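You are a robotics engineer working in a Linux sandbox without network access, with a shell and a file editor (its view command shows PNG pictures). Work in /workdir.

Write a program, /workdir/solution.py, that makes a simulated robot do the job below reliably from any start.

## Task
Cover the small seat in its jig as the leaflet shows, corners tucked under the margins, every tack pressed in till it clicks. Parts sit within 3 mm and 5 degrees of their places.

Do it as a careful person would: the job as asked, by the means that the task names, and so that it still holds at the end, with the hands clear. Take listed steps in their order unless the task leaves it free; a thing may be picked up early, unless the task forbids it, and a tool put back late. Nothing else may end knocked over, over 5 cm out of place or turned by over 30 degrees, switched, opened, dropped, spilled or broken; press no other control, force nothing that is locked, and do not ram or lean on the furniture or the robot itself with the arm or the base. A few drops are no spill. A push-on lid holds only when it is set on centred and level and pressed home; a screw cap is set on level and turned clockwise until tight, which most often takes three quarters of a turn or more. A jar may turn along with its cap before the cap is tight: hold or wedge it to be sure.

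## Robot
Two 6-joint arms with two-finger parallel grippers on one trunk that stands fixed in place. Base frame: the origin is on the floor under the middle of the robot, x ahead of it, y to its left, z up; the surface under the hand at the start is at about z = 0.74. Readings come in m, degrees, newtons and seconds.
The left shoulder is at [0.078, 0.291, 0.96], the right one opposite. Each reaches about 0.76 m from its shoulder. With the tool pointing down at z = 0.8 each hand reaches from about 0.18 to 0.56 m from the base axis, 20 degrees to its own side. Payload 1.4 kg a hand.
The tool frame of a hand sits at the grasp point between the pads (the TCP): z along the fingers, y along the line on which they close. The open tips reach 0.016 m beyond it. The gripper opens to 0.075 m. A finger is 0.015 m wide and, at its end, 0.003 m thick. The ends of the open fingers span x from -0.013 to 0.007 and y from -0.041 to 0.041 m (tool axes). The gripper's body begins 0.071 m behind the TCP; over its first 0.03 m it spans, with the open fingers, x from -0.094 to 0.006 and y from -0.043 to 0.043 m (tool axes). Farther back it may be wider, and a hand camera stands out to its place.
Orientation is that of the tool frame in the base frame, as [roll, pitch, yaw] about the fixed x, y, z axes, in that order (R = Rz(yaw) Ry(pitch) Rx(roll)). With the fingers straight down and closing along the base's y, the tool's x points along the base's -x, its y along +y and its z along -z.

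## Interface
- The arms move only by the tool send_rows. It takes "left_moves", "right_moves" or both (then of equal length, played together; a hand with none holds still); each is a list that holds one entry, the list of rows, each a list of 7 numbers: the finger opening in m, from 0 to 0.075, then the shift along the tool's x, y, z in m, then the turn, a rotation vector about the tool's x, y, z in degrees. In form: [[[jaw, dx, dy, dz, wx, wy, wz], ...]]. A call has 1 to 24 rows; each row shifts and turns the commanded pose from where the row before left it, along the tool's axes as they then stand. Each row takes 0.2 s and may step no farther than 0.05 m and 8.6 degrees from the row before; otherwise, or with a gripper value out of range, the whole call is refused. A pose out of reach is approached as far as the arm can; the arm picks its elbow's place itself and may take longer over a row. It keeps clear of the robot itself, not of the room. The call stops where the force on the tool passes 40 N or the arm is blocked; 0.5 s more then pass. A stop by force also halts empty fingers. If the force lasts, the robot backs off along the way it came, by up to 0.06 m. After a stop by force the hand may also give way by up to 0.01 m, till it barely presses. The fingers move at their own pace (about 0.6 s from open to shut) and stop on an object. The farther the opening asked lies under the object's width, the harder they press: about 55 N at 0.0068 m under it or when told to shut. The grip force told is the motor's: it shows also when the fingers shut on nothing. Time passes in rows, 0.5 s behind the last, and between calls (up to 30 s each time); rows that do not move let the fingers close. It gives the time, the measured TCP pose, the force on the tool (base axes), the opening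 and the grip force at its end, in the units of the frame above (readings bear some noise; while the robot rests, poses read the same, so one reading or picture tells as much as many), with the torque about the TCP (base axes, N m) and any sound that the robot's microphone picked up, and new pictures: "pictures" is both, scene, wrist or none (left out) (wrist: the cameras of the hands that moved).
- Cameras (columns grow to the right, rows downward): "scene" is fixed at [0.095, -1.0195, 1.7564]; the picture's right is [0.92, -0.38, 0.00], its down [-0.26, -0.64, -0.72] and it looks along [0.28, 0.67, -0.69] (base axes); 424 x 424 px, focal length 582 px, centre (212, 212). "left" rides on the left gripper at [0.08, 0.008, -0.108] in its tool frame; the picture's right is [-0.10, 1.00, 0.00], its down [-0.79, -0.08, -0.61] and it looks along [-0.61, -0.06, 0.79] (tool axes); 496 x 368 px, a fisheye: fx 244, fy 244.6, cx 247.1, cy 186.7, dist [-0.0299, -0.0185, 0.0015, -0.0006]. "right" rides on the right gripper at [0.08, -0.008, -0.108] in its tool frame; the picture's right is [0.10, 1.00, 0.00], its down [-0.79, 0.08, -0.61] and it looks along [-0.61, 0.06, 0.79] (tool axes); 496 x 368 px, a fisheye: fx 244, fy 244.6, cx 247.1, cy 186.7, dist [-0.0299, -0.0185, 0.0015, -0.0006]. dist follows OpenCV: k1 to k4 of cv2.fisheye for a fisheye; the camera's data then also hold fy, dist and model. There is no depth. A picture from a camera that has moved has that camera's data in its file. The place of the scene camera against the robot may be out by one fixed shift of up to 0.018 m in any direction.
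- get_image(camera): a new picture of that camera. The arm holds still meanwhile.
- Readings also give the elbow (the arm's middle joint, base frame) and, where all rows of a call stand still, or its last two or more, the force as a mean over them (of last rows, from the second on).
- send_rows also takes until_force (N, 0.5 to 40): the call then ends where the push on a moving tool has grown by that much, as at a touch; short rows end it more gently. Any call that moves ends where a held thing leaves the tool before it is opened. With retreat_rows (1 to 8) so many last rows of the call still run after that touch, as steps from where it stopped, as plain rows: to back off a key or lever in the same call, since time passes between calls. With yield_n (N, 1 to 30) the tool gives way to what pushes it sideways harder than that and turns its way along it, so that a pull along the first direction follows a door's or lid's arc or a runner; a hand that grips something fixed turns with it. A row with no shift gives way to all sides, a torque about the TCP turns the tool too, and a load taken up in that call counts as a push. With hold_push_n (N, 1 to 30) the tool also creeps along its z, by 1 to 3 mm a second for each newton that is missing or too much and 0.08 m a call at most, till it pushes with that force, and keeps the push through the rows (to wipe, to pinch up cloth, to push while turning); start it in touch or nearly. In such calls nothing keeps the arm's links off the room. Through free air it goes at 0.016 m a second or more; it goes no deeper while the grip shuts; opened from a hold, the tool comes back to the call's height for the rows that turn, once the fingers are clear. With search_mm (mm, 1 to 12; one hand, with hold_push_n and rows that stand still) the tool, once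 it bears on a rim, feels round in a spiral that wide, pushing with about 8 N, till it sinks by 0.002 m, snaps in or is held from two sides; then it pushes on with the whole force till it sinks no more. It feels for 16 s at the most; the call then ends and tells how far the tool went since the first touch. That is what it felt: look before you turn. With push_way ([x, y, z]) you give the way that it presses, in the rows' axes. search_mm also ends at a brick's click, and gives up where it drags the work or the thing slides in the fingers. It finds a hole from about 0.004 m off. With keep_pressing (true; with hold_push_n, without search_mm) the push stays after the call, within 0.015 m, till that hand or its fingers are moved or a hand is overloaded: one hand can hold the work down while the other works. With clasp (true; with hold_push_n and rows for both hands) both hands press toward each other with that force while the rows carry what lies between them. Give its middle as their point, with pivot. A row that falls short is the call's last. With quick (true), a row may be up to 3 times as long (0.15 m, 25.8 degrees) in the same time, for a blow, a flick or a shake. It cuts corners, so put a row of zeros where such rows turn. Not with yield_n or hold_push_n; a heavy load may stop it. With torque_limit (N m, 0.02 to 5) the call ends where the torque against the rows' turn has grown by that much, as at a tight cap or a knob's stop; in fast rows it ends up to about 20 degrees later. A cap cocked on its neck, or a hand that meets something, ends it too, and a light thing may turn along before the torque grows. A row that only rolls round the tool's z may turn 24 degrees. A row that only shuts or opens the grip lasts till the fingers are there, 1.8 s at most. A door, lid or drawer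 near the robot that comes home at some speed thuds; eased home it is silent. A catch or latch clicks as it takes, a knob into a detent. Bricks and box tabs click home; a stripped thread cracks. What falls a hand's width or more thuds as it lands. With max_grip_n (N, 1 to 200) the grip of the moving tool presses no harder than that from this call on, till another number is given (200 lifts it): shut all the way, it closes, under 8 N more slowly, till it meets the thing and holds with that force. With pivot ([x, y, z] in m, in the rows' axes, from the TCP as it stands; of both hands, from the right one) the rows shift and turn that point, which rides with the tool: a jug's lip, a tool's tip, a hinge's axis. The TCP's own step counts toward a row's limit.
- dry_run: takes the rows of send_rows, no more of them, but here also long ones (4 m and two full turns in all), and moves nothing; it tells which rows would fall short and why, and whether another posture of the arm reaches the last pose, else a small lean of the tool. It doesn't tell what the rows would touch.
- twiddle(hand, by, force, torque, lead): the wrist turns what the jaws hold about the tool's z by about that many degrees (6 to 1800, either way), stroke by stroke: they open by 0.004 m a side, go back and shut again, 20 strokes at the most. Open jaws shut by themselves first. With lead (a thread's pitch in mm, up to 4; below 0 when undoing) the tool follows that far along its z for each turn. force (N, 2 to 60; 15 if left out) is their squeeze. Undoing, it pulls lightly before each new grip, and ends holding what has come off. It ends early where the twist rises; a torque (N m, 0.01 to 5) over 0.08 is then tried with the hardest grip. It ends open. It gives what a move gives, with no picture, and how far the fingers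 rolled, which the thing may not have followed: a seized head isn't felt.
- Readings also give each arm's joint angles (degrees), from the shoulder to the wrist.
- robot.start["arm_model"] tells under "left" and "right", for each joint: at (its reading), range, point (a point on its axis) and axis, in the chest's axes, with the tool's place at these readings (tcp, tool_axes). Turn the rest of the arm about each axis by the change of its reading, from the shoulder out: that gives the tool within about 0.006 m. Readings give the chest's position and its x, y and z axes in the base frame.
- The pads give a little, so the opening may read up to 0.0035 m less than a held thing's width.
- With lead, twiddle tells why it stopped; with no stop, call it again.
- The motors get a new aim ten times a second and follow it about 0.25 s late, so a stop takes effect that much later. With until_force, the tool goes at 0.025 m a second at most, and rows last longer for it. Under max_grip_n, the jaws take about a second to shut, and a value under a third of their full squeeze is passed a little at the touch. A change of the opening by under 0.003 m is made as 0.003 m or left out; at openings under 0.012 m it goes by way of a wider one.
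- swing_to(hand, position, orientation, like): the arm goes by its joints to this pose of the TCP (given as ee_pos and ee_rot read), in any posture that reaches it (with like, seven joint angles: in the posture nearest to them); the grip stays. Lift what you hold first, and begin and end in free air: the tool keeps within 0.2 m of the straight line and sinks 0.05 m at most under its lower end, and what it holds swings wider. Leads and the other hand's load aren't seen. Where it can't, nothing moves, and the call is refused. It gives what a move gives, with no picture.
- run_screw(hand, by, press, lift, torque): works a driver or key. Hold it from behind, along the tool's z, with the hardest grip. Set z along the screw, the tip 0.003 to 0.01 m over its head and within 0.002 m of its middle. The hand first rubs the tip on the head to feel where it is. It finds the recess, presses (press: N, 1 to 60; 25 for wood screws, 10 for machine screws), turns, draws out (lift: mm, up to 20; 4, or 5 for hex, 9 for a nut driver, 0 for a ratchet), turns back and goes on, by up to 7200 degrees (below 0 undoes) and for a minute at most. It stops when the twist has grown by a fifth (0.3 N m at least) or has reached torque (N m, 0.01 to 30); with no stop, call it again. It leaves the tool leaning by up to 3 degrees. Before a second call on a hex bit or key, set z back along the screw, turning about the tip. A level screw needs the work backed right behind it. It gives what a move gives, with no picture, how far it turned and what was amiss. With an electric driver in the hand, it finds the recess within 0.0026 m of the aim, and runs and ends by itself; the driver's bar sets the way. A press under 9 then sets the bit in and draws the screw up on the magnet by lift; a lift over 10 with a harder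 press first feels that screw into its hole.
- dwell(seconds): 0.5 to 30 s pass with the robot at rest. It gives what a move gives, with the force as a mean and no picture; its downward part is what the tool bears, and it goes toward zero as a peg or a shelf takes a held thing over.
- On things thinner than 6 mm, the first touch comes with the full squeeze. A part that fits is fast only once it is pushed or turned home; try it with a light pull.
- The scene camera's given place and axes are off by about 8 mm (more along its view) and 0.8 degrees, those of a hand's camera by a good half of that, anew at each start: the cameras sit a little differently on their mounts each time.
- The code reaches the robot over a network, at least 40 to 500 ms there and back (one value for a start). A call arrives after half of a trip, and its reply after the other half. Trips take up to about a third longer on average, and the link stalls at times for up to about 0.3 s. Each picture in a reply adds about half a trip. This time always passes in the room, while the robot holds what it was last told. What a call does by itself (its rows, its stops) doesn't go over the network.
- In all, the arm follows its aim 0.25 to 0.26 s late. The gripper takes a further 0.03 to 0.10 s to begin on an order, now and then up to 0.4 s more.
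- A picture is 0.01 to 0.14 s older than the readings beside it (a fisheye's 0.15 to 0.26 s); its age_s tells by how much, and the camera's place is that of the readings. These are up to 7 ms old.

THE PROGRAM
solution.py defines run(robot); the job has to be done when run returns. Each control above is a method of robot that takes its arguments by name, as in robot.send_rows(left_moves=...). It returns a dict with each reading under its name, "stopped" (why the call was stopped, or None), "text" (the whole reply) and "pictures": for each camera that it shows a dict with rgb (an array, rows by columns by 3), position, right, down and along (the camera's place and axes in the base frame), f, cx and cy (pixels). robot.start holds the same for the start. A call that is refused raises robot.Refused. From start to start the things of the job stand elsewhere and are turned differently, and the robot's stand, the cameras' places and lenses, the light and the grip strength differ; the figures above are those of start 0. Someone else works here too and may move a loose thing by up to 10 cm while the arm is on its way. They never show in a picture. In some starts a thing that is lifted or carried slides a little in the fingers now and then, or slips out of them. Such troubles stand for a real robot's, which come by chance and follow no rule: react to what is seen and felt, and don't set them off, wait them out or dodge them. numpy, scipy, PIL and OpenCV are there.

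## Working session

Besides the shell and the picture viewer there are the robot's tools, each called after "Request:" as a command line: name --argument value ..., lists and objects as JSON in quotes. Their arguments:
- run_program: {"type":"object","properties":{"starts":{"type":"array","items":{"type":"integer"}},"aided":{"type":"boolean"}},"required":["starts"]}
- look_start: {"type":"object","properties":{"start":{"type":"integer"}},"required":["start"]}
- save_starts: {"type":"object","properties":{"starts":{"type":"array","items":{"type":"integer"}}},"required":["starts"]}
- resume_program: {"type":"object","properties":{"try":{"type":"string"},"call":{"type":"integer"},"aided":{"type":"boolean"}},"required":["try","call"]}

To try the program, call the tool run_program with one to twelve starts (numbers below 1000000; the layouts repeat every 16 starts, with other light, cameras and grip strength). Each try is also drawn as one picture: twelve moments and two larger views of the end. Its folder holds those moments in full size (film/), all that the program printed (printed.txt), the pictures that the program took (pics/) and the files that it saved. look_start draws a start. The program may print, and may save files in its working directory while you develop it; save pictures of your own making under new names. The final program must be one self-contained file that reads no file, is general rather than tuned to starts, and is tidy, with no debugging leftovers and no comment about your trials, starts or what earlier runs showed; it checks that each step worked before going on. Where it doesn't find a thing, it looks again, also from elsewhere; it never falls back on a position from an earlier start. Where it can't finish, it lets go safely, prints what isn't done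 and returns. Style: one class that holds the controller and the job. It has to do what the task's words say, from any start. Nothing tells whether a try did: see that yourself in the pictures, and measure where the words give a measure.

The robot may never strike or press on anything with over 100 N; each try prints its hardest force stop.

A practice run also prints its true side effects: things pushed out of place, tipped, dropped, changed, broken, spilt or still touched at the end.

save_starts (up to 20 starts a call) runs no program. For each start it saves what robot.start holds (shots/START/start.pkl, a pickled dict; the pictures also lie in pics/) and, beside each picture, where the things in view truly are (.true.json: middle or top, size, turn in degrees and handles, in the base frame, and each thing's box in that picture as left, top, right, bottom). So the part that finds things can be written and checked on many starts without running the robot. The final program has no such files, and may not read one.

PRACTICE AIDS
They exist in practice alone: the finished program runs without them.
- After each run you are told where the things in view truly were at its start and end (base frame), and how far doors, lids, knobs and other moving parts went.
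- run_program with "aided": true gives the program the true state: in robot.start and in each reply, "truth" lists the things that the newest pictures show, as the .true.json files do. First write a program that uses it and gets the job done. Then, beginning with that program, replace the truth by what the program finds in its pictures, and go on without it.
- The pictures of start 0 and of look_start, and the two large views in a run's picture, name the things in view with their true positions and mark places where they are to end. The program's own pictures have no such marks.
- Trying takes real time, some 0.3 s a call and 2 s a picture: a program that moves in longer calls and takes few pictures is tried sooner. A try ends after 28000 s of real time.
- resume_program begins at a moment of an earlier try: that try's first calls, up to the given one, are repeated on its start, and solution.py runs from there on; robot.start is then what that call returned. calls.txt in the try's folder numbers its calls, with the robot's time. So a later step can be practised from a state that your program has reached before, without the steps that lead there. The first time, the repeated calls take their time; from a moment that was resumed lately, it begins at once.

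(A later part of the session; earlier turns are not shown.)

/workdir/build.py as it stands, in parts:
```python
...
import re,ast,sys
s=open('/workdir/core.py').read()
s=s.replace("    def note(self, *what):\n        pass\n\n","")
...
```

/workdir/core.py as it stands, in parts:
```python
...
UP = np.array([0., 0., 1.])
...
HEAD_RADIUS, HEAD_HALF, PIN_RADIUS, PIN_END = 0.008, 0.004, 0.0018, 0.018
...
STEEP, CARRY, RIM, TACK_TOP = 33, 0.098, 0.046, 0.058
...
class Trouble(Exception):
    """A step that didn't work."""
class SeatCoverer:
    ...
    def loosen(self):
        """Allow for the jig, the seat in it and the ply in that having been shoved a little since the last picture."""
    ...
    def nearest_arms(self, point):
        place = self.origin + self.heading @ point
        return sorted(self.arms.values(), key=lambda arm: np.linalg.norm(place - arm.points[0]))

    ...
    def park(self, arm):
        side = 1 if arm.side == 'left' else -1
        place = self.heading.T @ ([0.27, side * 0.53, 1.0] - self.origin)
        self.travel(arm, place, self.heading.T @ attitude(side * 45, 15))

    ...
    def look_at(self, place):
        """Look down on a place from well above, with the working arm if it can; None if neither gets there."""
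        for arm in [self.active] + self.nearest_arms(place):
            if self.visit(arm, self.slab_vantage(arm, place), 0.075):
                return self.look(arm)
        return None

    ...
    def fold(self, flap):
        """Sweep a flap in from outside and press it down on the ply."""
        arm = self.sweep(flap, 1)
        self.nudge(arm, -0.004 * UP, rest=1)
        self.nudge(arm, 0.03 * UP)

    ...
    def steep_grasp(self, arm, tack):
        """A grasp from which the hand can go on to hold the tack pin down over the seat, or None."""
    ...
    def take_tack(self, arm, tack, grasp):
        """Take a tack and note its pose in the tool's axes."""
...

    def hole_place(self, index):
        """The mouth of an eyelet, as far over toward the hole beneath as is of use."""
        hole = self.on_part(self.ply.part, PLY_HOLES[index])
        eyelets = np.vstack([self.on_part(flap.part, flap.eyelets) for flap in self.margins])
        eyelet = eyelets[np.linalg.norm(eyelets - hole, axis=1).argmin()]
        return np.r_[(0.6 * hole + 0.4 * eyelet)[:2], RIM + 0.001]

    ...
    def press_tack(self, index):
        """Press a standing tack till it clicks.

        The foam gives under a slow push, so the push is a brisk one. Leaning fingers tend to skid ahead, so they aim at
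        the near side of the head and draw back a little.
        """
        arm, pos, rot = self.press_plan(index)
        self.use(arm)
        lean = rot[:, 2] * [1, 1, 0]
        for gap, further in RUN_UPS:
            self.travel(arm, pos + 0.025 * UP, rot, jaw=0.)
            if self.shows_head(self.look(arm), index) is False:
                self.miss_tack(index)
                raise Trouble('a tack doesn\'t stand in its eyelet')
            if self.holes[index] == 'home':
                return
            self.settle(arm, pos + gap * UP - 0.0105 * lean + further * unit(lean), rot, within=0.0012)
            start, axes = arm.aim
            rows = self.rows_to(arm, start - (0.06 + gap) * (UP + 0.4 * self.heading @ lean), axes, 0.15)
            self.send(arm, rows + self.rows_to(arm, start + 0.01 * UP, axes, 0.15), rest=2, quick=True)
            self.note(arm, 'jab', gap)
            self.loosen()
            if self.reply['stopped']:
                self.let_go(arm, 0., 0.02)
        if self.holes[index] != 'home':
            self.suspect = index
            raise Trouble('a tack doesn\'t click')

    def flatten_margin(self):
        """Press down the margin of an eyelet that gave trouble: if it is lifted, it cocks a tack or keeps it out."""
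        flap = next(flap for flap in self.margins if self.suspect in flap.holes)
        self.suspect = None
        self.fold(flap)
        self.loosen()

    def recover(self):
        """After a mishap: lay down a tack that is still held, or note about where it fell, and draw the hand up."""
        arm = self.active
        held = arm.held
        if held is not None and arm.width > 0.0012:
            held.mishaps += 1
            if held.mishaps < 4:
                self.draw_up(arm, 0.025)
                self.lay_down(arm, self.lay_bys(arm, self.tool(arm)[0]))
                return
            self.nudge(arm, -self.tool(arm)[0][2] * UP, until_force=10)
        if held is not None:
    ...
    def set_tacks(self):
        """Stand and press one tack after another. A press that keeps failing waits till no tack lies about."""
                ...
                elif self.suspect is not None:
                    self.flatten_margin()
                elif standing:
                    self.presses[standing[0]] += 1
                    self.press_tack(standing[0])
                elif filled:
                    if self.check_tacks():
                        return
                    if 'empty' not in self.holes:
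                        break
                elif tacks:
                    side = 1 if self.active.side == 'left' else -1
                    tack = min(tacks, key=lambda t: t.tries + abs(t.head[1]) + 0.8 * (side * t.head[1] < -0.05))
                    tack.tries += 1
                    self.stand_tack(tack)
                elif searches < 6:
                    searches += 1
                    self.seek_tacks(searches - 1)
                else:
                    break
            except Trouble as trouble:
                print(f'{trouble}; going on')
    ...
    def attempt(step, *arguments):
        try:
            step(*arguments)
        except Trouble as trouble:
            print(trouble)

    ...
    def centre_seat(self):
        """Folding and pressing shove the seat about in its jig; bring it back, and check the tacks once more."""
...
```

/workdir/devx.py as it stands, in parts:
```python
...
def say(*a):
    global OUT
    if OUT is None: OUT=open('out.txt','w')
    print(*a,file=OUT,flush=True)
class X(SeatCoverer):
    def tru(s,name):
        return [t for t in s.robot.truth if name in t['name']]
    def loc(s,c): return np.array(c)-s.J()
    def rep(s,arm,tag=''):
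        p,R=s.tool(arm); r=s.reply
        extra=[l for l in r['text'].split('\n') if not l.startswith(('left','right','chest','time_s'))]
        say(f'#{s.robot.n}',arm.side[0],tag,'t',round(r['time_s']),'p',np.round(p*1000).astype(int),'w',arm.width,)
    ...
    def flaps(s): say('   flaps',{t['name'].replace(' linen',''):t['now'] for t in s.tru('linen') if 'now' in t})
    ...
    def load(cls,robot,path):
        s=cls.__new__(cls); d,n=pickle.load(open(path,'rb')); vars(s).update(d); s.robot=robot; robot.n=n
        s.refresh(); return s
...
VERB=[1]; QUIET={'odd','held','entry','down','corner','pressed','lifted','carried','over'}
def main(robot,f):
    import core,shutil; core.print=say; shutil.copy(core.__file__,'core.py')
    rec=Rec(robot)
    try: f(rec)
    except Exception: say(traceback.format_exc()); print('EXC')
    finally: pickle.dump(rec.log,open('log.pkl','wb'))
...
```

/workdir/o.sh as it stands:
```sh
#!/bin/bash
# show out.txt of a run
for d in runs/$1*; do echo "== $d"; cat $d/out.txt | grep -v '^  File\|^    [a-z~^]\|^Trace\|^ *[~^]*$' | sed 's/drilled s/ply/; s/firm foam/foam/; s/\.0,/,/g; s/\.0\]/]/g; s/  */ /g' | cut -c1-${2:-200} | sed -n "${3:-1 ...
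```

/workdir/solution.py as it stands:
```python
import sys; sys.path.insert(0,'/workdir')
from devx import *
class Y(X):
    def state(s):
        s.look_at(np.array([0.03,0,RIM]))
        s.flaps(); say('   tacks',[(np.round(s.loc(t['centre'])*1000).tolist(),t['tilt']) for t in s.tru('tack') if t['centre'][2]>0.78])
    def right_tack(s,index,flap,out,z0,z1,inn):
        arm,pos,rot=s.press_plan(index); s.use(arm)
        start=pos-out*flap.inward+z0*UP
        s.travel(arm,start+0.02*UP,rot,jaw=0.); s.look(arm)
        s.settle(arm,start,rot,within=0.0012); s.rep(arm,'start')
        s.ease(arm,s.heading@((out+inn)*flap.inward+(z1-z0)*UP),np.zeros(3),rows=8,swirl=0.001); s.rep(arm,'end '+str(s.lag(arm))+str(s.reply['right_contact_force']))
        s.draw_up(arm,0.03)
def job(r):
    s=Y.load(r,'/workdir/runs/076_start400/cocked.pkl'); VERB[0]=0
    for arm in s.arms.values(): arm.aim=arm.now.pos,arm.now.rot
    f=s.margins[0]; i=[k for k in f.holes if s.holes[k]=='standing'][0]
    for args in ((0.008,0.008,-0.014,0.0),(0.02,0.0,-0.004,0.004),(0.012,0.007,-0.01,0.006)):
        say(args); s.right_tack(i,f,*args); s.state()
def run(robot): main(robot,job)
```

View /workdir/v/a.png

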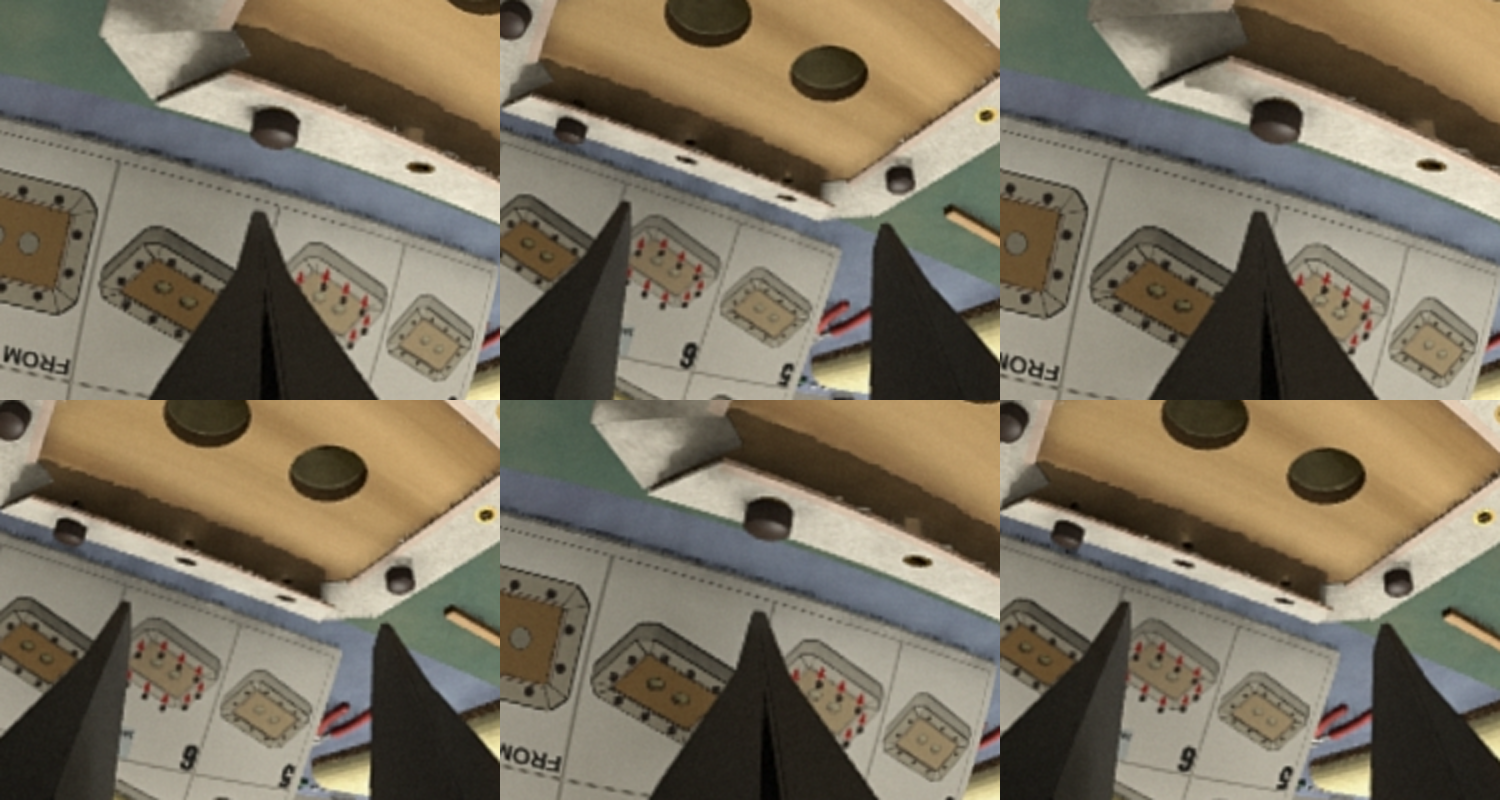

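```bash
cd /workdir && grep -c "doesn't click" runs/*/printed.txt runs/*/out.txt 2>/dev/null | grep -v ':0' ; echo; grep -c "doesn't go into" runs/0[5-7]*/printed.txt runs/0[5-7]*/out.txt 2>/dev/null | grep -v ':0'
python - <<'EOF'
s=open('/workdir/core.py').read()
old=s[s.index("        if self.holes[index] != 'home':\n            self.suspect = index\n"):s.index("    def flatten_margin")]
new='''        if self.holes[index] != 'home':
            self.suspect = index
            if self.presses[index] % 3 == 2:
                self.pull_tack(index)
            raise Trouble('a tack doesn\\'t click')

    def pull_tack(self, index):
        """Draw a tack out of its eyelet again: once it is cocked under a lifted margin, no push gets it home."""
        tack = Bag(head=np.r_[self.hole_place(index)[:2], TACK_TOP - HEAD_HALF], axis=-UP,
                   ground=TACK_TOP - 2 * HEAD_HALF, score=1, tries=0)
        self.holes[index] = 'empty'
        try:
            for arm in self.nearest_arms(tack.head):
                grasp = self.steep_grasp(arm, tack)
                if grasp is not None:
                    self.take_tack(arm, tack, grasp)
                    return
        finally:
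            if self.active.held is None:
                self.holes[index] = 'standing'

'''
s=s.replace(old,new)
open('/workdir/core.py','w').write(s)
EOF
cat > dev_cock.py <<'EOF'
import sys; sys.path.insert(0,'/workdir')
from devx import *
QUIET.discard('lifted')
class Y(X):
    def state(s):
        s.flaps(); say('   tacks',[(np.round(s.loc(t['centre'])*1000).tolist(),t['tilt']) for t in s.tru('tack') if t['centre'][2]>0.78])
    def flatten_margin(s):
        s.look_at(np.array([0.03,0,RIM])); s.state(); X.flatten_margin(s); s.look_at(np.array([0.03,0,RIM])); s.state()
def job(r):
    s=Y.load(r,'/workdir/runs/076_start400/cocked.pkl'); VERB[0]=0
    for arm in s.arms.values(): arm.aim=arm.now.pos,arm.now.rot
    s.presses[0]=1
    s.set_tacks(); s.centre_seat(); s.state(); s.park(s.active); say('done',s.holes)
def run(robot): main(robot,job)
EOF
cp dev_cock.py solution.py
cat > t120.py <<'EOF'
from devx import *
s=X.load(Bag(),'/workdir/runs/076_start400/cocked.pkl'); s.note=lambda *a:None
for dx,dy in ((0,0),(0.05,0.05),(-0.05,0),(0,-0.1),(-0.05,0.1)):
    o=s.origin.copy(); s.origin=o+[dx,dy,0]; out=[]
    for index in range(10):
        s.holes=['home']*10; s.holes[index]='empty'
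        tack = Bag(head=np.r_[s.hole_place(index)[:2], TACK_TOP - HEAD_HALF], axis=-UP, ground=TACK_TOP - 2 * HEAD_HALF, score=1, tries=0)
        out.append([(lambda g:g and (g.yaw,round(g.merit,1)))(s.steep_grasp(a,tack)) for a in s.nearest_arms(tack.head)])
    print(dx,dy,out); s.origin=o
EOF
python t120.py
```

```text
runs/064_start233/printed.txt:2
runs/070_start400/printed.txt:3
runs/038_start0/out.txt:3
runs/038_start1/out.txt:1
runs/076_start400/out.txt:3

runs/059_start148/printed.txt:1
runs/059_start150/printed.txt:1
runs/062_start213/printed.txt:1
runs/062_start221/printed.txt:2
runs/064_start224/printed.txt:1
runs/066_start306/printed.txt:1
runs/066_start315/printed.txt:1
runs/070_start400/printed.txt:14
runs/070_start403/printed.txt:1
runs/076_start400/out.txt:27
0 0 [[(15, 3.4), (-45, 3.4)], [(30, 3.4), (-30, 3.4)], [(30, 3.4), (-30, 3.4)], [(30, 3.4), (-45, 3.4)], [(30, 3.4), (-45, 3.4)], [(30, 3.4), (-45, 3.4)], [(-30, 3.4), (30, 3.4)], [(15, 3.4), (-45, 3.4)], [(-30, 3.4), (30, 3.4)], [(15, 3.4), (-45, 3.4)]]
0.05 0.05 [[(15, 3.4), None], [(30, 3.4), (-30, 3.4)], [(-30, 3.4), (30, 3.4)], [(30, 3.4), (-45, 3.4)], [(30, 3.4), (-45, 3.4)], [(-30, 3.4), (45, 3.4)], [(-30, 3.4), (30, 3.4)], [(15, 3.4), (-45, 3.4)], [(-30, 3.4), (45, 3.4)], [(15, 3.4), (-45, 3.4)]]
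-0.05 0 [[(15, 3.4), (-45, 3.4)], [(30, 3.4), (-45, 3.4)], [(30, 3.4), (-30, 3.4)], [(30, 3.4), (-60, 3.4)], [(30, 3.4), (-45, 3.4)], [(45, 3.4), (-45, 3.4)], [(-30, 3.4), (30, 3.4)], [(15, 3.4), (-45, 3.4)], [(-45, 3.4), (45, 3.4)], [(15, 3.4), (-60, 3.4)]]
0 -0.1 [[(0, 3.4), None], [(15, 3.4), None], [(15, 3.4), (-45, 3.4)], [(15, 3.4), (-60, 3.4)], [(15, 3.4), (-60, 3.4)], [(30, 3.4), (-45, 3.4)], [(30, 3.4), (-45, 3.4)], [(0, 3.4), None], [(30, 3.4), (-45, 3.4)], [(0, 3.4), None]]
-0.05 0.1 [[(30, 3.4), (-30, 3.4)], [(-30, 3.4), (30, 3.4)], [(-30, 3.4), (45, 3.4)], [(45, 3.4), (-45, 3.4)], [(-45, 3.4), (45, 3.4)], [(-30, 3.4), (45, 3.4)], [(-30, 3.4), (45, 3.4)], [(30, 3.4), (-45, 3.4)], [(-30, 3.4), (45, 3.4)], [(30, 3.4), (-45, 3.4)]]
```

Request:
resume_program --try "076_start400" --call 363 --aided true

```text
start 400: the program ran to its end; ended at 8205 s after 2612 calls; force stops 7, the hardest at 40 N; side effects: none; picture: runs/079_start400/film.png
truly, at the start (base frame, m): firm foam slab middle [0.535, 0.225, 0.775], turned -90.0 degrees; drilled seat ply middle [0.535, -0.385, 0.765], turned -90.0 degrees; press tack middle [0.369, 0.065, 0.76], turned 102.0 degrees; press tack middle [0.4, 0.233, 0.76], turned 176.0 degrees; press tack middle [0.331, 0.334, 0.76], turned -90.0 degrees; press tack middle [0.453, 0.385, 0.748], turned 67.0 degrees; press tack middle [0.41, 0.267, 0.76], turned 49.0 degrees; press tack middle [0.34, -0.099, 0.76], turned -162.0 degrees; press tack middle [0.287, -0.024, 0.751], turned 170.0 degrees; press tack middle [0.334, -0.478, 0.76], turned 177.0 degrees; press tack middle [0.323, -0.291, 0.76], turned -22.0 degrees; press tack middle [0.315, -0.232, 0.76], turned -87.0 degrees; front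 linen margin middle [0.403, -0.08, 0.812], turned to -35.1 degrees (shut -60.0, open 93.0); front left linen corner middle [0.418, 0.037, 0.811], turned to -35.1 degrees (shut -60.0, open 93.0); front right linen corner middle [0.418, -0.197, 0.811], turned to -35.1 degrees (shut -60.0, open 93.0); left linen margin middle [0.51, 0.051, 0.812], turned to -35.1 degrees (shut -60.0, open 93.0)
truly, at the end (base frame, m): firm foam slab middle [0.509, -0.079, 0.771], turned -88.0 degrees; drilled seat ply middle [0.51, -0.08, 0.79], turned -89.0 degrees; press tack middle [0.479, 0.021, 0.798], turned -167.0 degrees; press tack middle [0.434, -0.021, 0.798], turned 166.0 degrees; press tack middle [0.353, -0.046, 0.76], turned 135.0 degrees; press tack middle [0.354, 0.013, 0.76], turned 132.0 degrees; press tack middle [0.434, -0.081, 0.798], turned 160.0 degrees; press tack middle [0.539, 0.021, 0.798], turned 126.0 degrees; press tack middle [0.542, -0.181, 0.798], turned -100.0 degrees; press tack middle [0.435, -0.141, 0.798], turned -110.0 degrees; press tack middle [0.482, -0.181, 0.798], turned -90.0 degrees; press tack middle [0.591, -0.138, 0.803], turned 165.0 degrees; back linen margin middle [0.59, -0.079, 0.804], turned to 68.6 degrees (shut -60.0, open 93.0); front linen margin middle [0.43, -0.081, 0.798], turned to 91.2 degrees (shut -60.0, open 93.0); sewn linen cover middle [0.509, -0.08, 0.774], turned -89.0 degrees; right linen margin middle [0.511, -0.184, 0.798], turned to 91.1 degrees (shut -60.0, open 93.0)
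truly, parts that move: front linen margin turns from -60 (shut) to 93 (open) degrees: -35.1 at the start, -35.1 to 91.5 on the way, 91.2 at the end; front left linen corner turns from -60 (shut) to 93 (open) degrees: -35.1 at the start, -35.1 to 91 on the way, 90.7 at the end; front right linen corner turns from -60 (shut) to 93 (open) degrees: -35.1 at the start, -35.1 to 91 on the way, 90.7 at the end; left linen margin turns from -60 (shut) to 93 (open) degrees: -35.1 at the start, -35.1 to 92 on the way, 91.2 at the end; back linen margin turns from -60 (shut) to 93 (open) degrees: 69.8 at the start, 40.2 to 70.3 on the way, 68.6 at the end; back right linen corner turns from -60 (shut) to 93 (open) degrees: 90.5 at the start, 89.2 to 91.5 on the way, 90.7 at the end; right linen margin turns from -60 (shut) to 93 (open) degrees: 90.1 at the start, 89.5 to 91.9 on the way, 91.1 at the end; yellow air stapler magazine slide slides from 0 (shut) to 110 (open) mm: 0 at the start, 0 to 0 on the way, 0 at the end
EXC
```

```bash
cd /workdir && ./o.sh 079 170 1,70; ./o.sh 079 200 | tail -6
```

```text
== runs/079_start400
#51 r press 0 right 22 0 t 932 p [ 4 6 132] w 0.075
#53 r standing 0 0.69 t 940 p [ 75 -64 97] w 0.0
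#58 r jab 0.009000000000000001 t 951 p [ 72 -63 95] w 0.0
#60 r standing 0 0.68 t 954 p [ 74 -62 98] w 0.0
 !63 None stopped in row 2 (right hand): the force on the tool passed its limit at 40 N (the readings are from ['stops so far: 2, the hardest at 40 N']
#63 r jab 0.012 t 960 p [ 70 -64 73] w 0.0
#67 r standing 0 0.71 t 964 p [ 76 -63 99] w 0.0
#70 r jab 0.015 t 971 p [ 76 -63 109] w 0.0
#72 r standing 0 0.67 t 973 p [ 75 -63 98] w 0.0
 !75 None stopped in row 2 (right hand): the force on the tool passed its limit at 40 N (the readings are from ['stops so far: 3, the hardest at 40 N']
#75 r jab 0.019 t 980 p [ 70 -63 73] w 0.0
#79 r standing 0 0.63 t 984 p [ 76 -63 100] w 0.0
#82 r jab 0.024 t 991 p [ 74 -63 121] w 0.0
#84 r again head 1 [0. 0. 0.] | mid [ 79 -62 47] 0 err [-2.9 -2.9 -4. ] 20 | t 995 p [ 71 -65 87] w 0.0279
the fingers don't get hold of a tack; going on
 flaps {'front margin': 91.2, 'back margin': 67.7, 'right margin': 90.8}
 tacks [([33, 102, 46], 0), ([33, -100, 46], 0), ([82, -58, 51], 22)]
#93 r fold back margin right [ 0.141 -0.081 0.076] [ 0.52 0.21 -0.83] [-0.77 -0.31 -0.56] t 1014 p [ -1 -9 141] w 0.0747
 flaps {'front margin': 91.1, 'back margin': 68.3, 'right margin': 90.8}
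 tacks [([33, 102, 46], 0), ([32, -100, 46], 0), ([82, -58, 51], 21)]
#100 r press 0 right 22 0 t 1034 p [ -2 -7 138] w 0.075
#102 r standing 0 0.57 t 1042 p [ 75 -62 98] w 0.0
#107 r jab 0.009000000000000001 t 1053 p [ 73 -63 96] w 0.0
#109 r standing 0 0.56 t 1056 p [ 76 -63 99] w 0.0
 !113 None stopped in row 2 (right hand): the force on the tool passed its limit at 40 N (the readings are from ['stops so far: 4, the hardest at 40 N']
#113 r jab 0.012 t 1064 p [ 70 -64 73] w 0.0
#117 r standing 0 0.56 t 1069 p [ 77 -62 101] w 0.0
 !122 None stopped in row 2 (right hand): the force on the tool passed its limit at 40 N (the readings are from ['stops so far: 5, the hardest at 40 N']
#122 r jab 0.015 t 1080 p [ 75 -62 75] w 0.0
#126 r standing 0 0.55 t 1085 p [ 77 -63 101] w 0.0
 !129 None stopped in row 2 (right hand): the force on the tool passed its limit at 40 N (the readings are from ['stops so far: 6, the hardest at 40 N']
#129 r jab 0.019 t 1091 p [ 69 -65 74] w 0.0
#133 r standing 0 0.59 t 1095 p [ 76 -63 100] w 0.0
 !136 None stopped in row 2 (right hand): the force on the tool passed its limit at 40 N (the readings are from ['stops so far: 7, the hardest at 40 N']
#136 r jab 0.024 t 1102 p [ 70 -63 73] w 0.0
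a tack doesn't click; going on
 flaps {'front margin': 91, 'back margin': 69, 'right margin': 91.2}
 tacks [([33, 102, 46], 0), ([33, -100, 46], 0), ([82, -58, 51], 21)]
#142 r fold back margin right [ 0.141 -0.081 0.076] [ 0.52 0.21 -0.83] [-0.77 -0.31 -0.56] t 1109 p [ -1 -7 140] w 0.075
 flaps {'front margin': 91.1, 'back margin': 68.9, 'right margin': 91.2}
 tacks [([33, 102, 46], 0), ([32, -100, 46], 0), ([82, -58, 51], 21)]
#166 l inspect 1.2 -76 | mid [-137 144 8] 90 err [-0.2 -0.7 -0. ] 91 | t 1173 p [-119 127 59] w 0.0599
#166 l shift head -76 0 4.0 left t 1173 p [-119 127 59] w 0.0599
#168 l again head 1.02 [ 0.1 -0.8 0. ] | mid [-137 143 8] 90 err [-0.4 -1.5 -0. ] 91 | t 1179 p [-139 155 43] w 0.0279
#172 l lifted [-2.5 0. 11.1] | mid [-138 144 30] 90 err [ 1.1 -1.9 0. ] 91 | t 1189 p [-140 153 41] w 0.015
#179 l inspect 1.31 55 | mid [-159 94 8] 90 err [ 0. 0.7 -0. ] 91 | t 1206 p [-159 59 59] w 0.0601
#181 l again head 1.03 [0.1 0.9 0. ] | mid [-159 95 8] 90 err [ 0.2 1.6 -0. ] 91 | t 1213 p [-167 81 45] w 0.0287
#187 l lifted [-0.2 0. 13.4] | mid [-159 95 29] 90 err [-0.2 0.6 0.1] 91 | t 1227 p [-167 83 40] w 0.0148
#195 l tried 4.6 | mid [80 59 53] 3 err [-0.1 -0.2 -3.5] 3 | t 1250 p [71 64 68] w 0.0148
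#200 l tried -1.6 | mid [85 57 60] 3 err [-0.4 -0.2 -3.3] 4 | t 1265 p [76 62 74] w 0.0148
#203 l tried 1.8 | mid [77 60 56] 4 err [-0.6 -0.7 -2.8] 4 | t 1274 p [69 66 71] w 0.0148
#207 l tried -0.6 | mid [85 61 59] 3 err [-1.4 -1.3 -3.2] 3 | t 1286 p [76 66 73] w 0.0148
#212 l tried -1.8 | mid [82 55 60] 3 err [ 0. 0.7 -4. ] 3 | t 1301 p [73 60 75] w 0.0148
#219 l tried -0.2 | mid [87 57 58] 3 err [-0.1 0.5 -3.6] 4 | t 1321 p [78 62 73] w 0.0148
#223 l tried 4.6 | mid [78 61 54] 3 err [-0.2 0.5 -4.5] 4 | t 1332 p [69 66 68] w 0.0148
a tack doesn't go into its eyelet; going on
 flaps {'front margin': 91.2, 'left margin': 91.2, 'front left corner': 90.7, 'back margin': 66.1}
 tacks [([29, 102, 46], 0), ([31, -100, 46], 0), ([81, -58, 52], 24)]
#233 r fold back margin right [ 0.141 -0.081 0.076] [ 0.52 0.21 -0.83] [-0.77 -0.31 -0.56] t 1361 p [-232 -450 253] w 0.0601
 flaps {'back margin': 68.7, 'front margin': 91.2, 'right margin': 91.1}
 tacks [([29, 102, 46], 0), ([31, -100, 46], 0), ([80, -58, 51], 21)]
a tack isn't where it was; going on
#246 r inspect 1.21 61 | mid [-145 -152 8] 90 err [ 1.1 1.5 -0. ] 91 | t 1392 p [-133 -136 58] w 0.0601
#246 r shift head 61 0 4.0 right t 1392 p [-133 -136 58] w 0.0601
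#248 r again head 1.14 [0.5 0.3 0. ] | mid [-144 -152 8] 90 err [ 1.6 1.8 -0. ] 91 | t 1397 p [-149 -162 42] w 0.0281
#253 r lifted [-1.9 0. 10.5] | mid [-146 -152 31] 90 err [ 0.8 1.6 -0.2] 91 | t 1409 p [-150 -160 41] w 0.015
#259 r inspect 1.21 -46 | mid [-157 -93 8] 90 err [-0.6 -1.3 -0. ] 91 | t 1424 p [-165 -63 56] w 0.0601
#261 r again head 1.07 [1.5 0. 0. ] | mid [-155 -94 8] 90 err [ 0.6 -1.6 -0. ] 91 | t 1431 p [-166 -86 41] w 0.027
#266 r lifted [-0.3 0. 13.1] | mid [-156 -94 31] 90 err [ 0.2 -0.5 0.3] 91 | t 1443 p [-165 -84 42] w 0.0147
#272 r tried 11.3 | mid [ -29 -101 47] 4 err [ 0.9 0.1 -1.3] 4 | t 1462 p [ -39 -104 61] w 0.0147
#1806 l tried 2.8 | mid [76 2 55] 3 err [-0.1 -1.2 -3.8] 3 | t 5772 p [69 10 70] w 0.0148
#1811 l tried 4.3 | mid [78 -1 54] 3 err [ 0.3 -0.8 -4.2] 3 | t 5787 p [72 8 69] w 0.0148
#1815 l tried -3.0 | mid [77 -4 61] 2 err [ 1.3 -0.3 -3.8] 3 | t 5799 p [71 4 76] w 0.0148
#1819 l tried 0.0 | mid [82 -5 58] 3 err [ 0.4 -1.9 -4.9] 4 | t 5811 p [76 3 73] w 0.0148
#1824 l tried 2.8 | mid [76 2 55] 3 err [ 0.9 -0.8 -4.6] 5 | t 5826 p [69 10 70] w 0.0148
a tack doesn't go into its eyelet; going on
```

```bash
cd /workdir && cp final_v6.py solution.py && grep -n "again head 1 \|get hold\|doesn't click" runs/079_start400/out.txt | cut -c1-170; python - <<'EOF'
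import pickle
L=pickle.load(open('/workdir/runs/079_start400/log.pkl','rb'))
for n in range(83,92):
    name,k,r=L[n-51]; print(n,len(k.get('right_moves',[[]])[0]),r['right_ee_pos'],r['right_width'],r['right_contact_force'],r['stopped'])
EOF
```

```text
14:#84 r again head 1 [0. 0. 0.] | mid [ 79 -62  47] 0 err [-2.9 -2.9 -4. ] 20 | t 995 p [ 71 -65  87] w 0.0279
15:the fingers don't get hold of a tack; going on
36:a tack doesn't click; going on
83 12 [0.5802, -0.1417, 0.845] 0.0279 [1.8, 0.2, 0.5] None
84 1 [0.5802, -0.1417, 0.845] 0.0279 [0.3, 0.5, -1.1] None
85 9 [0.5803, -0.1418, 0.8336] 0.0279 [0.1, -0.3, -0.7] None
86 9 [0.58, -0.1404, 0.8343] 0.0279 [-1.6, 0.8, 0.2] None
87 9 [0.5805, -0.14, 0.8356] 0.0279 [0.0, -0.6, 0.5] None
88 12 [0.5822, -0.1387, 0.826] 0.0279 [-0.1, 0.0, -1.0] None
89 4 [0.581, -0.1415, 0.8283] 0.0096 [-0.1, 0.7, 1.7] None
90 1 [0.5789, -0.1377, 0.8287] 0.0199 [-1.0, -0.1, 0.8] None
91 3 [0.58, -0.1385, 0.8453] 0.0199 [0.4, -0.5, -1.8] None
```

```bash
cd /workdir && python - <<'EOF'
s=open('/workdir/core.py').read()
old=s[s.index("        tack = Bag(head=np.r_[self.hole_place(index)[:2], TACK_TOP - HEAD_HALF], axis=-UP,"):s.index("        self.holes[index] = 'empty'\n        try:")]
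new='''        head = self.hole_place(index) - 0.006 * self.margin_at(index).inward + 0.01 * UP
        tack = Bag(head=head, axis=-UP, ground=head[2] - HEAD_HALF, score=1, tries=0)
'''
s=s.replace(old,new)
s=s.replace('''        flap = next(flap for flap in self.margins if self.suspect in flap.holes)
        self.suspect = None
''','''        flap, self.suspect = self.margin_at(self.suspect), None
''')
s=s.replace('''    def hole_place(self, index):''','''    def margin_at(self, index):
        return next(flap for flap in self.margins if index in flap.holes)

    def hole_place(self, index):''')
open('/workdir/core.py','w').write(s)
EOF
cat > dev_cock.py <<'EOF'
import sys; sys.path.insert(0,'/workdir')
from devx import *
QUIET.discard('lifted')
class Y(X):
    def state(s):
        s.look_at(np.array([0.03,0,RIM]))
        s.flaps(); say('   tacks',[(np.round(s.loc(t['centre'])*1000).tolist(),t['tilt']) for t in s.tru('tack') if t['centre'][2]>0.78])
    def grip(s,*a,**k):
        w=X.grip(s,*a,**k); s.rep(a[0],'grip'); return w
def job(r):
    s=Y.load(r,'/workdir/runs/076_start400/cocked.pkl'); VERB[0]=0
    for arm in s.arms.values(): arm.aim=arm.now.pos,arm.now.rot
    for _ in range(2):
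        s.suspect=0
        s.attempt(s.pull_tack,0); s.attempt(s.recover); s.state(); s.attempt(s.flatten_margin); s.state(); say(s.holes)
        if s.holes[0]=='empty': break
def run(robot): main(robot,job)
EOF
cp dev_cock.py solution.py
```

```text
(no output)
```

Request:
resume_program --try "076_start400" --call 363 --aided true

```text
start 400: the program ran to its end; ended at 983 s after 22 calls; force stops 1, the hardest at 40 N; side effects: none; picture: runs/080_start400/film.png
truly, at the start (base frame, m): firm foam slab middle [0.535, 0.225, 0.775], turned -90.0 degrees; drilled seat ply middle [0.535, -0.385, 0.765], turned -90.0 degrees; press tack middle [0.369, 0.065, 0.76], turned 102.0 degrees; press tack middle [0.4, 0.233, 0.76], turned 176.0 degrees; press tack middle [0.331, 0.334, 0.76], turned -90.0 degrees; press tack middle [0.453, 0.385, 0.748], turned 67.0 degrees; press tack middle [0.41, 0.267, 0.76], turned 49.0 degrees; press tack middle [0.34, -0.099, 0.76], turned -162.0 degrees; press tack middle [0.287, -0.024, 0.751], turned 170.0 degrees; press tack middle [0.334, -0.478, 0.76], turned 177.0 degrees; press tack middle [0.323, -0.291, 0.76], turned -22.0 degrees; press tack middle [0.315, -0.232, 0.76], turned -87.0 degrees; front linen margin middle [0.403, -0.08, 0.812], turned to -35.1 degrees (shut -60.0, open 93.0); front left linen corner middle [0.418, 0.037, 0.811], turned to -35.1 degrees (shut -60.0, open 93.0); front right linen corner middle [0.418, -0.197, 0.811], turned to -35.1 degrees (shut -60.0, open 93.0); left linen margin middle [0.51, 0.051, 0.812], turned to -35.1 degrees (shut -60.0, open 93.0)
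truly, at the end (base frame, m): firm foam slab middle [0.509, -0.081, 0.771], turned -90.0 degrees; drilled seat ply middle [0.509, -0.08, 0.79], turned -90.0 degrees; press tack middle [0.372, 0.065, 0.76], turned 15.0 degrees; press tack middle [0.4, 0.236, 0.76], turned 90.0 degrees; press tack middle [0.335, 0.334, 0.76], turned -3.0 degrees; press tack middle [0.453, 0.385, 0.748], turned 67.0 degrees; press tack middle [0.413, 0.265, 0.76], turned -37.0 degrees; press tack middle [0.539, 0.021, 0.798], turned 125.0 degrees; press tack middle [0.539, -0.181, 0.798], turned -101.0 degrees; press tack middle [0.334, -0.475, 0.76], turned 90.0 degrees; press tack middle [0.325, -0.288, 0.76], turned 65.0 degrees; press tack middle [0.591, -0.14, 0.805], turned 163.0 degrees; front linen margin middle [0.431, -0.08, 0.798], turned to 91.0 degrees (shut -60.0, open 93.0); back linen margin middle [0.591, -0.081, 0.806], turned to 62.7 degrees (shut -60.0, open 93.0); sewn linen cover middle [0.51, -0.08, 0.774], turned -90.0 degrees; right linen margin middle [0.51, -0.185, 0.798], turned to 91.2 degrees (shut -60.0, open 93.0)
truly, parts that move: front linen margin turns from -60 (shut) to 93 (open) degrees: -35.1 at the start, -35.9 to 91.2 on the way, 91 at the end; front left linen corner turns from -60 (shut) to 93 (open) degrees: -35.1 at the start, -35.7 to 91.3 on the way, 90.1 at the end; front right linen corner turns from -60 (shut) to 93 (open) degrees: -35.1 at the start, -35.6 to 92.2 on the way, 90.7 at the end; left linen margin turns from -60 (shut) to 93 (open) degrees: -35.1 at the start, -35.7 to 91.9 on the way, 90.6 at the end; back left linen corner turns from -60 (shut) to 93 (open) degrees: -35.1 at the start, -35.6 to 91.2 on the way, 90.6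 at the end; yellow air stapler magazine slide slides from 0 (shut) to 110 (open) mm: 0 at the start, 0 to 0 on the way, 0 at the end; yellow air stapler trigger turns from 0 (shut) to 14 (open) degrees: -0 at the start, -0 to -0 on the way, -0 at the end; right linen margin turns from -60 (shut) to 93 (open) degrees: -35.1 at the start, -35.5 to 91.3 on the way, 91.2 at the end
```

```bash
cd /workdir && cp final_v6.py solution.py; ./o.sh 080 170 1,70
```

```text
== runs/080_start400
#53 r again head 1 [0. 0. 0.] | mid [ 84 -61 50] 0 err [ 2.4 -2.5 -1. ] 20 | t 939 p [ 77 -63 91] w 0.0279
#60 r grip t 958 p [ 77 -63 68] w 0.0147
#61 r lifted [ 2.8 0. 13.2] | mid [ 80 -62 63] 1 err [ 3.1 -1.7 0.5] 21 | t 959 p [ 73 -64 82] w 0.0147
 !64 thud stopped in row 10 (right hand): the held thing left the tool; the commanded pose is now the measured ['stops so far: 1, the hardest at 40 N']
stopped in row 10 (right hand): the held thing left the tool
 flaps {'front margin': 91, 'back margin': 62.6, 'right margin': 91.2}
 tacks [([29, 101, 46], 0), ([29, -101, 46], 0), ([81, -60, 53], 27)]
#66 r fold back margin right [ 0.141 -0.081 0.076] [ 0.52 0.21 -0.83] [-0.77 -0.31 -0.56] t 967 p [ -2 -5 148] w 0.075
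 flaps {'front margin': 91, 'back margin': 62.7, 'right margin': 91.2}
 tacks [([29, 101, 46], 0), ([29, -101, 46], 0), ([81, -60, 53], 27)]
['empty', 'empty', 'empty', 'empty', 'empty', 'empty', 'home', 'home', 'empty', 'empty']
```

```bash
cd /workdir && python - <<'EOF'
import pickle
L=pickle.load(open('/workdir/runs/080_start400/log.pkl','rb'))
for n in range(53,66):
    name,k,r=L[n-51]; print(n,len(k.get('right_moves',[[]])[0]),r['right_ee_pos'],r['right_ee_rot'],r['right_width'],r['right_contact_force'],r['stopped'],r.get('heard'), [(t['name'][:6],t['centre'],t.get('now'),t.get('tilt')) for t in r.get('truth',[]) if 'back linen m' in t['name'] or 'tack' in t['name'] and t['centre'][0]>0.57] if n in(53,61,62,63,64) else '')
EOF
cat runs/070_start400/printed.txt | head -8; cat runs/064_start233/printed.txt
```

```text
53 1 [0.5863, -0.142, 0.8492] [173.0, 48.9, -173.4] 0.0279 [1.2, 1.2, -0.4] None None [('press ', [0.592, -0.139, 0.803], None, 20), ('back l', [0.592, -0.08, 0.804], 69.8, None)]
54 9 [0.5872, -0.145, 0.8382] [173.2, 49.0, -173.5] 0.0279 [3.0, 0.8, 0.1] None None 
55 9 [0.5844, -0.141, 0.8362] [172.6, 48.7, -173.5] 0.0279 [0.1, 0.1, -0.6] None None 
56 9 [0.5847, -0.1405, 0.8379] [172.6, 49.1, -173.3] 0.0279 [-0.4, -0.5, -0.4] None None 
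57 9 [0.5853, -0.1414, 0.8379] [172.7, 48.9, -173.5] 0.0279 [-0.8, 0.6, -1.1] None None 
58 9 [0.5866, -0.1407, 0.841] [172.6, 49.3, -173.3] 0.0279 [-0.2, -0.2, -0.8] None None 
59 12 [0.5865, -0.1408, 0.8265] [172.3, 49.1, -173.6] 0.0279 [0.6, 1.0, -0.3] None None 
60 4 [0.5863, -0.1402, 0.8266] [172.3, 49.1, -173.8] 0.0147 [-0.8, -1.0, 0.8] None None 
61 3 [0.5822, -0.1406, 0.8401] [172.4, 47.8, -173.6] 0.0147 [1.4, -0.6, -2.7] None None [('press ', [0.587, -0.14, 0.815], None, 21), ('back l', [0.587, -0.081, 0.817], 64.8, None)]
62 2 [0.5826, -0.1417, 0.8368] [172.3, 47.5, -173.8] 0.0147 [0.1, 0.7, -0.7] None None [('press ', [0.587, -0.14, 0.813], None, 21), ('back l', [0.587, -0.081, 0.814], 65.5, None)]
63 3 [0.5795, -0.1407, 0.8519] [172.4, 46.5, -173.5] 0.0147 [1.0, -0.2, -2.4] None None [('press ', [0.584, -0.14, 0.827], None, 22), ('back l', [0.583, -0.081, 0.828], 60.2, None)]
64 24 [0.5029, -0.1131, 0.8936] [-165.2, 27.9, -139.7] 0.0 [-1.2, -1.3, -0.2] stopped in row 10 (right hand): the held thing left the tool; the commanded pose is now the measured one thud [('press ', [0.591, -0.14, 0.805], None, 27), ('back l', [0.591, -0.081, 0.806], 62.6, None)]
65 5 [0.5046, -0.0828, 0.9013] [176.4, 27.2, -161.0] 0.075 [-1.4, -0.3, -0.4] None None 
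a tack doesn't click; going on
a tack doesn't click; going on
a tack doesn't click; going on
a tack doesn't go into its eyelet; going on
a tack doesn't go into its eyelet; going on
the left arm fell short of its place
a tack isn't where it was; going on
the left hand doesn't get to its place; going on
a tack doesn't click; going on
a tack doesn't click; going on
a tack doesn't stand in its eyelet; going on
The seat is covered, and all ten tacks have clicked.
```

```bash
cd /workdir && python - <<'EOF'
s=open('/workdir/core.py').read()
a=s.index("    def pull_tack(self, index):"); b=s.index("    def flatten_margin")
s=s[:a]+s[b:]
s=s.replace('''            if self.presses[index] % 3 == 2:
                self.pull_tack(index)
''','')
s=s.replace('''        flap, self.suspect = self.margin_at(self.suspect), None
''','''        flap = next(flap for flap in self.margins if self.suspect in flap.holes)
        self.suspect = None
''')
s=s.replace('''    def margin_at(self, index):
        return next(flap for flap in self.margins if index in flap.holes)

''','')
s=s.replace('''                    if 'empty' not in self.holes:
                        break
                elif tacks:
''','''                    if 'empty' not in self.holes:
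                        break
                elif all(self.misses[i] > 4 for i, state in enumerate(self.holes) if state == 'empty'):
                    break
                elif tacks:
''')
open('/workdir/core.py','w').write(s)
EOF
diff old_core17.py core.py; python build.py; awk 'length>120' solution.py; python -m pyflakes solution.py 2>&1 | head; cp solution.py final_v8.py
```

```text
43a44
> SLAB_PITCHES = (0, 10, 18, 25, 28, 31, 33)
465,469c466
<         self.origin, self.heading = np.array([0.5, 0., 0.752]), np.eye(3)
<         self.prior, spread = np.tile(ARM_PRIOR, 2), np.tile(ARM_SPREAD, 2)
<         self.fit = self.prior.copy()
<         self.covariance, self.sureness = np.diag(spread ** 2), np.diag(spread ** -2.)
<         self.sightings, self.tacks, self.phantoms, self.active = [], [], [], None
---
>         self.tacks, self.phantoms, self.active, self.suspect = [], [], None, None
473d469
<         self.boxes = {'anything': [(-0.25, 1, -1, 1, -1, 0.12)]}
485a482
>         self.forget()
511a509,518
>     def forget(self):
>         """Start the fit afresh, with nothing known of the jig or of the arms' errors."""
>         self.origin, self.heading = np.array([0.5, 0., 0.752]), np.eye(3)
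>         self.prior, spread = np.tile(ARM_PRIOR, 2), np.tile(ARM_SPREAD, 2)
>         self.fit, self.sightings = self.prior.copy(), []
>         self.covariance, self.sureness = np.diag(spread ** 2), np.diag(spread ** -2.)
>         self.boxes = {'anything': [(-0.25, 1, -1, 1, -1, 0.12)]}
>         for thing in [self.foam, self.ply] + self.margins:
>             thing.part = None
> 
742c749,752
<         """Find the round openings of a part in a picture by the first of their edges that shows plainly."""
---
>         """Find the round openings of a part in a picture by the first of their edges that shows plainly.
> 
>         Much looks like an eyelet, the leaflet's print too, so these are only sought where their place is well known.
>         """
744c754
<         marks = []
---
>         marks, widest = [], 0.018 if stuff == 'linen' else 0.15
746c756
<             for radius, least in zip(radii, (0.55, 0.8)) if reach < 9 * radii[0] and radii[0] > 2.5 * grain else ():
---
>             for radius, least in zip(radii, (0.55, 0.8)) if reach < widest and radii[0] > 2.5 * grain else ():
1241c1251
<     def survey(self):
---
>     def survey(self, shift=0.):
1245c1255
<                 if self.visit(arm, (np.array([x, side * y, z]), attitude(side * yaw, pitch)), 0.075):
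---
>                 if self.visit(arm, (np.array([x, side * (y + shift), z]), attitude(side * yaw, pitch)), 0.075):
1255a1266,1277
>     def calibrate(self):
>         """Find the jig and survey it; again from other places if the errors found are more than an arm can have."""
>         for shift in (0., 0.025, -0.025):
>             self.find_jig()
>             self.survey(shift)
>             if all(np.abs((self.fit[arm.params] - ARM_PRIOR) / ARM_SPREAD).max() < 5 for arm in self.arms.values()):
>                 return
>             print('the pictures of the jig don\'t agree; looking again')
>             self.park(self.active)
>             self.forget()
>         raise Trouble('the jig can\'t be measured')
> 
1329c1351
<     def plan_carry(self, slab, place, drop):
---
>     def plan_carry(self, slab, place, drop, pitches=SLAB_PITCHES):
1334c1356
<                 for arm in self.arms.values() for pitch in (0, 10, 18, 25, 28, 31, 33, 37, 41, 46)
---
>                 for arm in self.arms.values() for pitch in pitches
1402,1407c1424,1432
<         """Take a slab by its finger holes and let it down at a place, or first where the other arm can get at it."""
<         plan = self.plan_carry(slab, place, drop)
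<         if plan is None:
<             place = slab.halfway
<             plan = self.plan_carry(slab, place, 0.002)
<         if plan is None:
---
>         """Take a slab by its finger holes and let it down at a place, or first where the other arm can get at it.
> 
>         Fingers that lean much hold it less surely, so they are the last resort.
>         """
>         for pitches, (place, drop) in product((SLAB_PITCHES, (37, 41, 46)), ((place, drop), (slab.halfway, 0.002))):
>             plan = self.plan_carry(slab, place, drop, pitches)
>             if plan is not None:
>                 break
>         else:
1544,1545d1568
<         self.set_flap(flap, 91.3, 1.5)
<         self.boxes.pop(flap.name)
1565c1588,1589
<                     self.set_flap(flap, 91.3, 1.5)
---
>                 self.set_flap(flap, 91.3, 1.5)
>                 self.boxes.pop(flap.name)
1815c1839
<         ahead = unit(rot[:, 2] * [1, 1, 0])
---
>         ahead, self.suspect = unit(rot[:, 2] * [1, 1, 0]), index
1828c1852
<                 arm.held = None
---
>                 arm.held = self.suspect = None
1906a1931
>             self.suspect = index
1908a1934,1940
>     def flatten_margin(self):
>         """Press down the margin of an eyelet that gave trouble: if it is lifted, it cocks a tack or keeps it out."""
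>         flap = next(flap for flap in self.margins if self.suspect in flap.holes)
>         self.suspect = None
>         self.fold(flap)
>         self.loosen()
> 
1952a1985,1986
>                 elif self.suspect is not None:
>                     self.flatten_margin()
1960a1995,1996
>                 elif all(self.misses[i] > 4 for i, state in enumerate(self.holes) if state == 'empty'):
>                     break
2019,2020c2055
<         self.find_jig()
<         self.survey()
---
>         self.calibrate()
2060 lines
python3.13: No module named pyflakes
```

```bash
cd /workdir && python - <<'EOF'
s=open('/workdir/core.py').read()
s=s.replace('''        self.suspect = None
        self.fold(flap)
        self.loosen()
''','''        self.suspect = None
        if all(self.holes[index] != 'home' for index in flap.holes):
            self.fold(flap)
            self.loosen()
''')
open('/workdir/core.py','w').write(s)
EOF
python build.py; awk 'length>120' solution.py; python -c "import solution"; cp solution.py final_v8.py
```

```text
2061 lines
```

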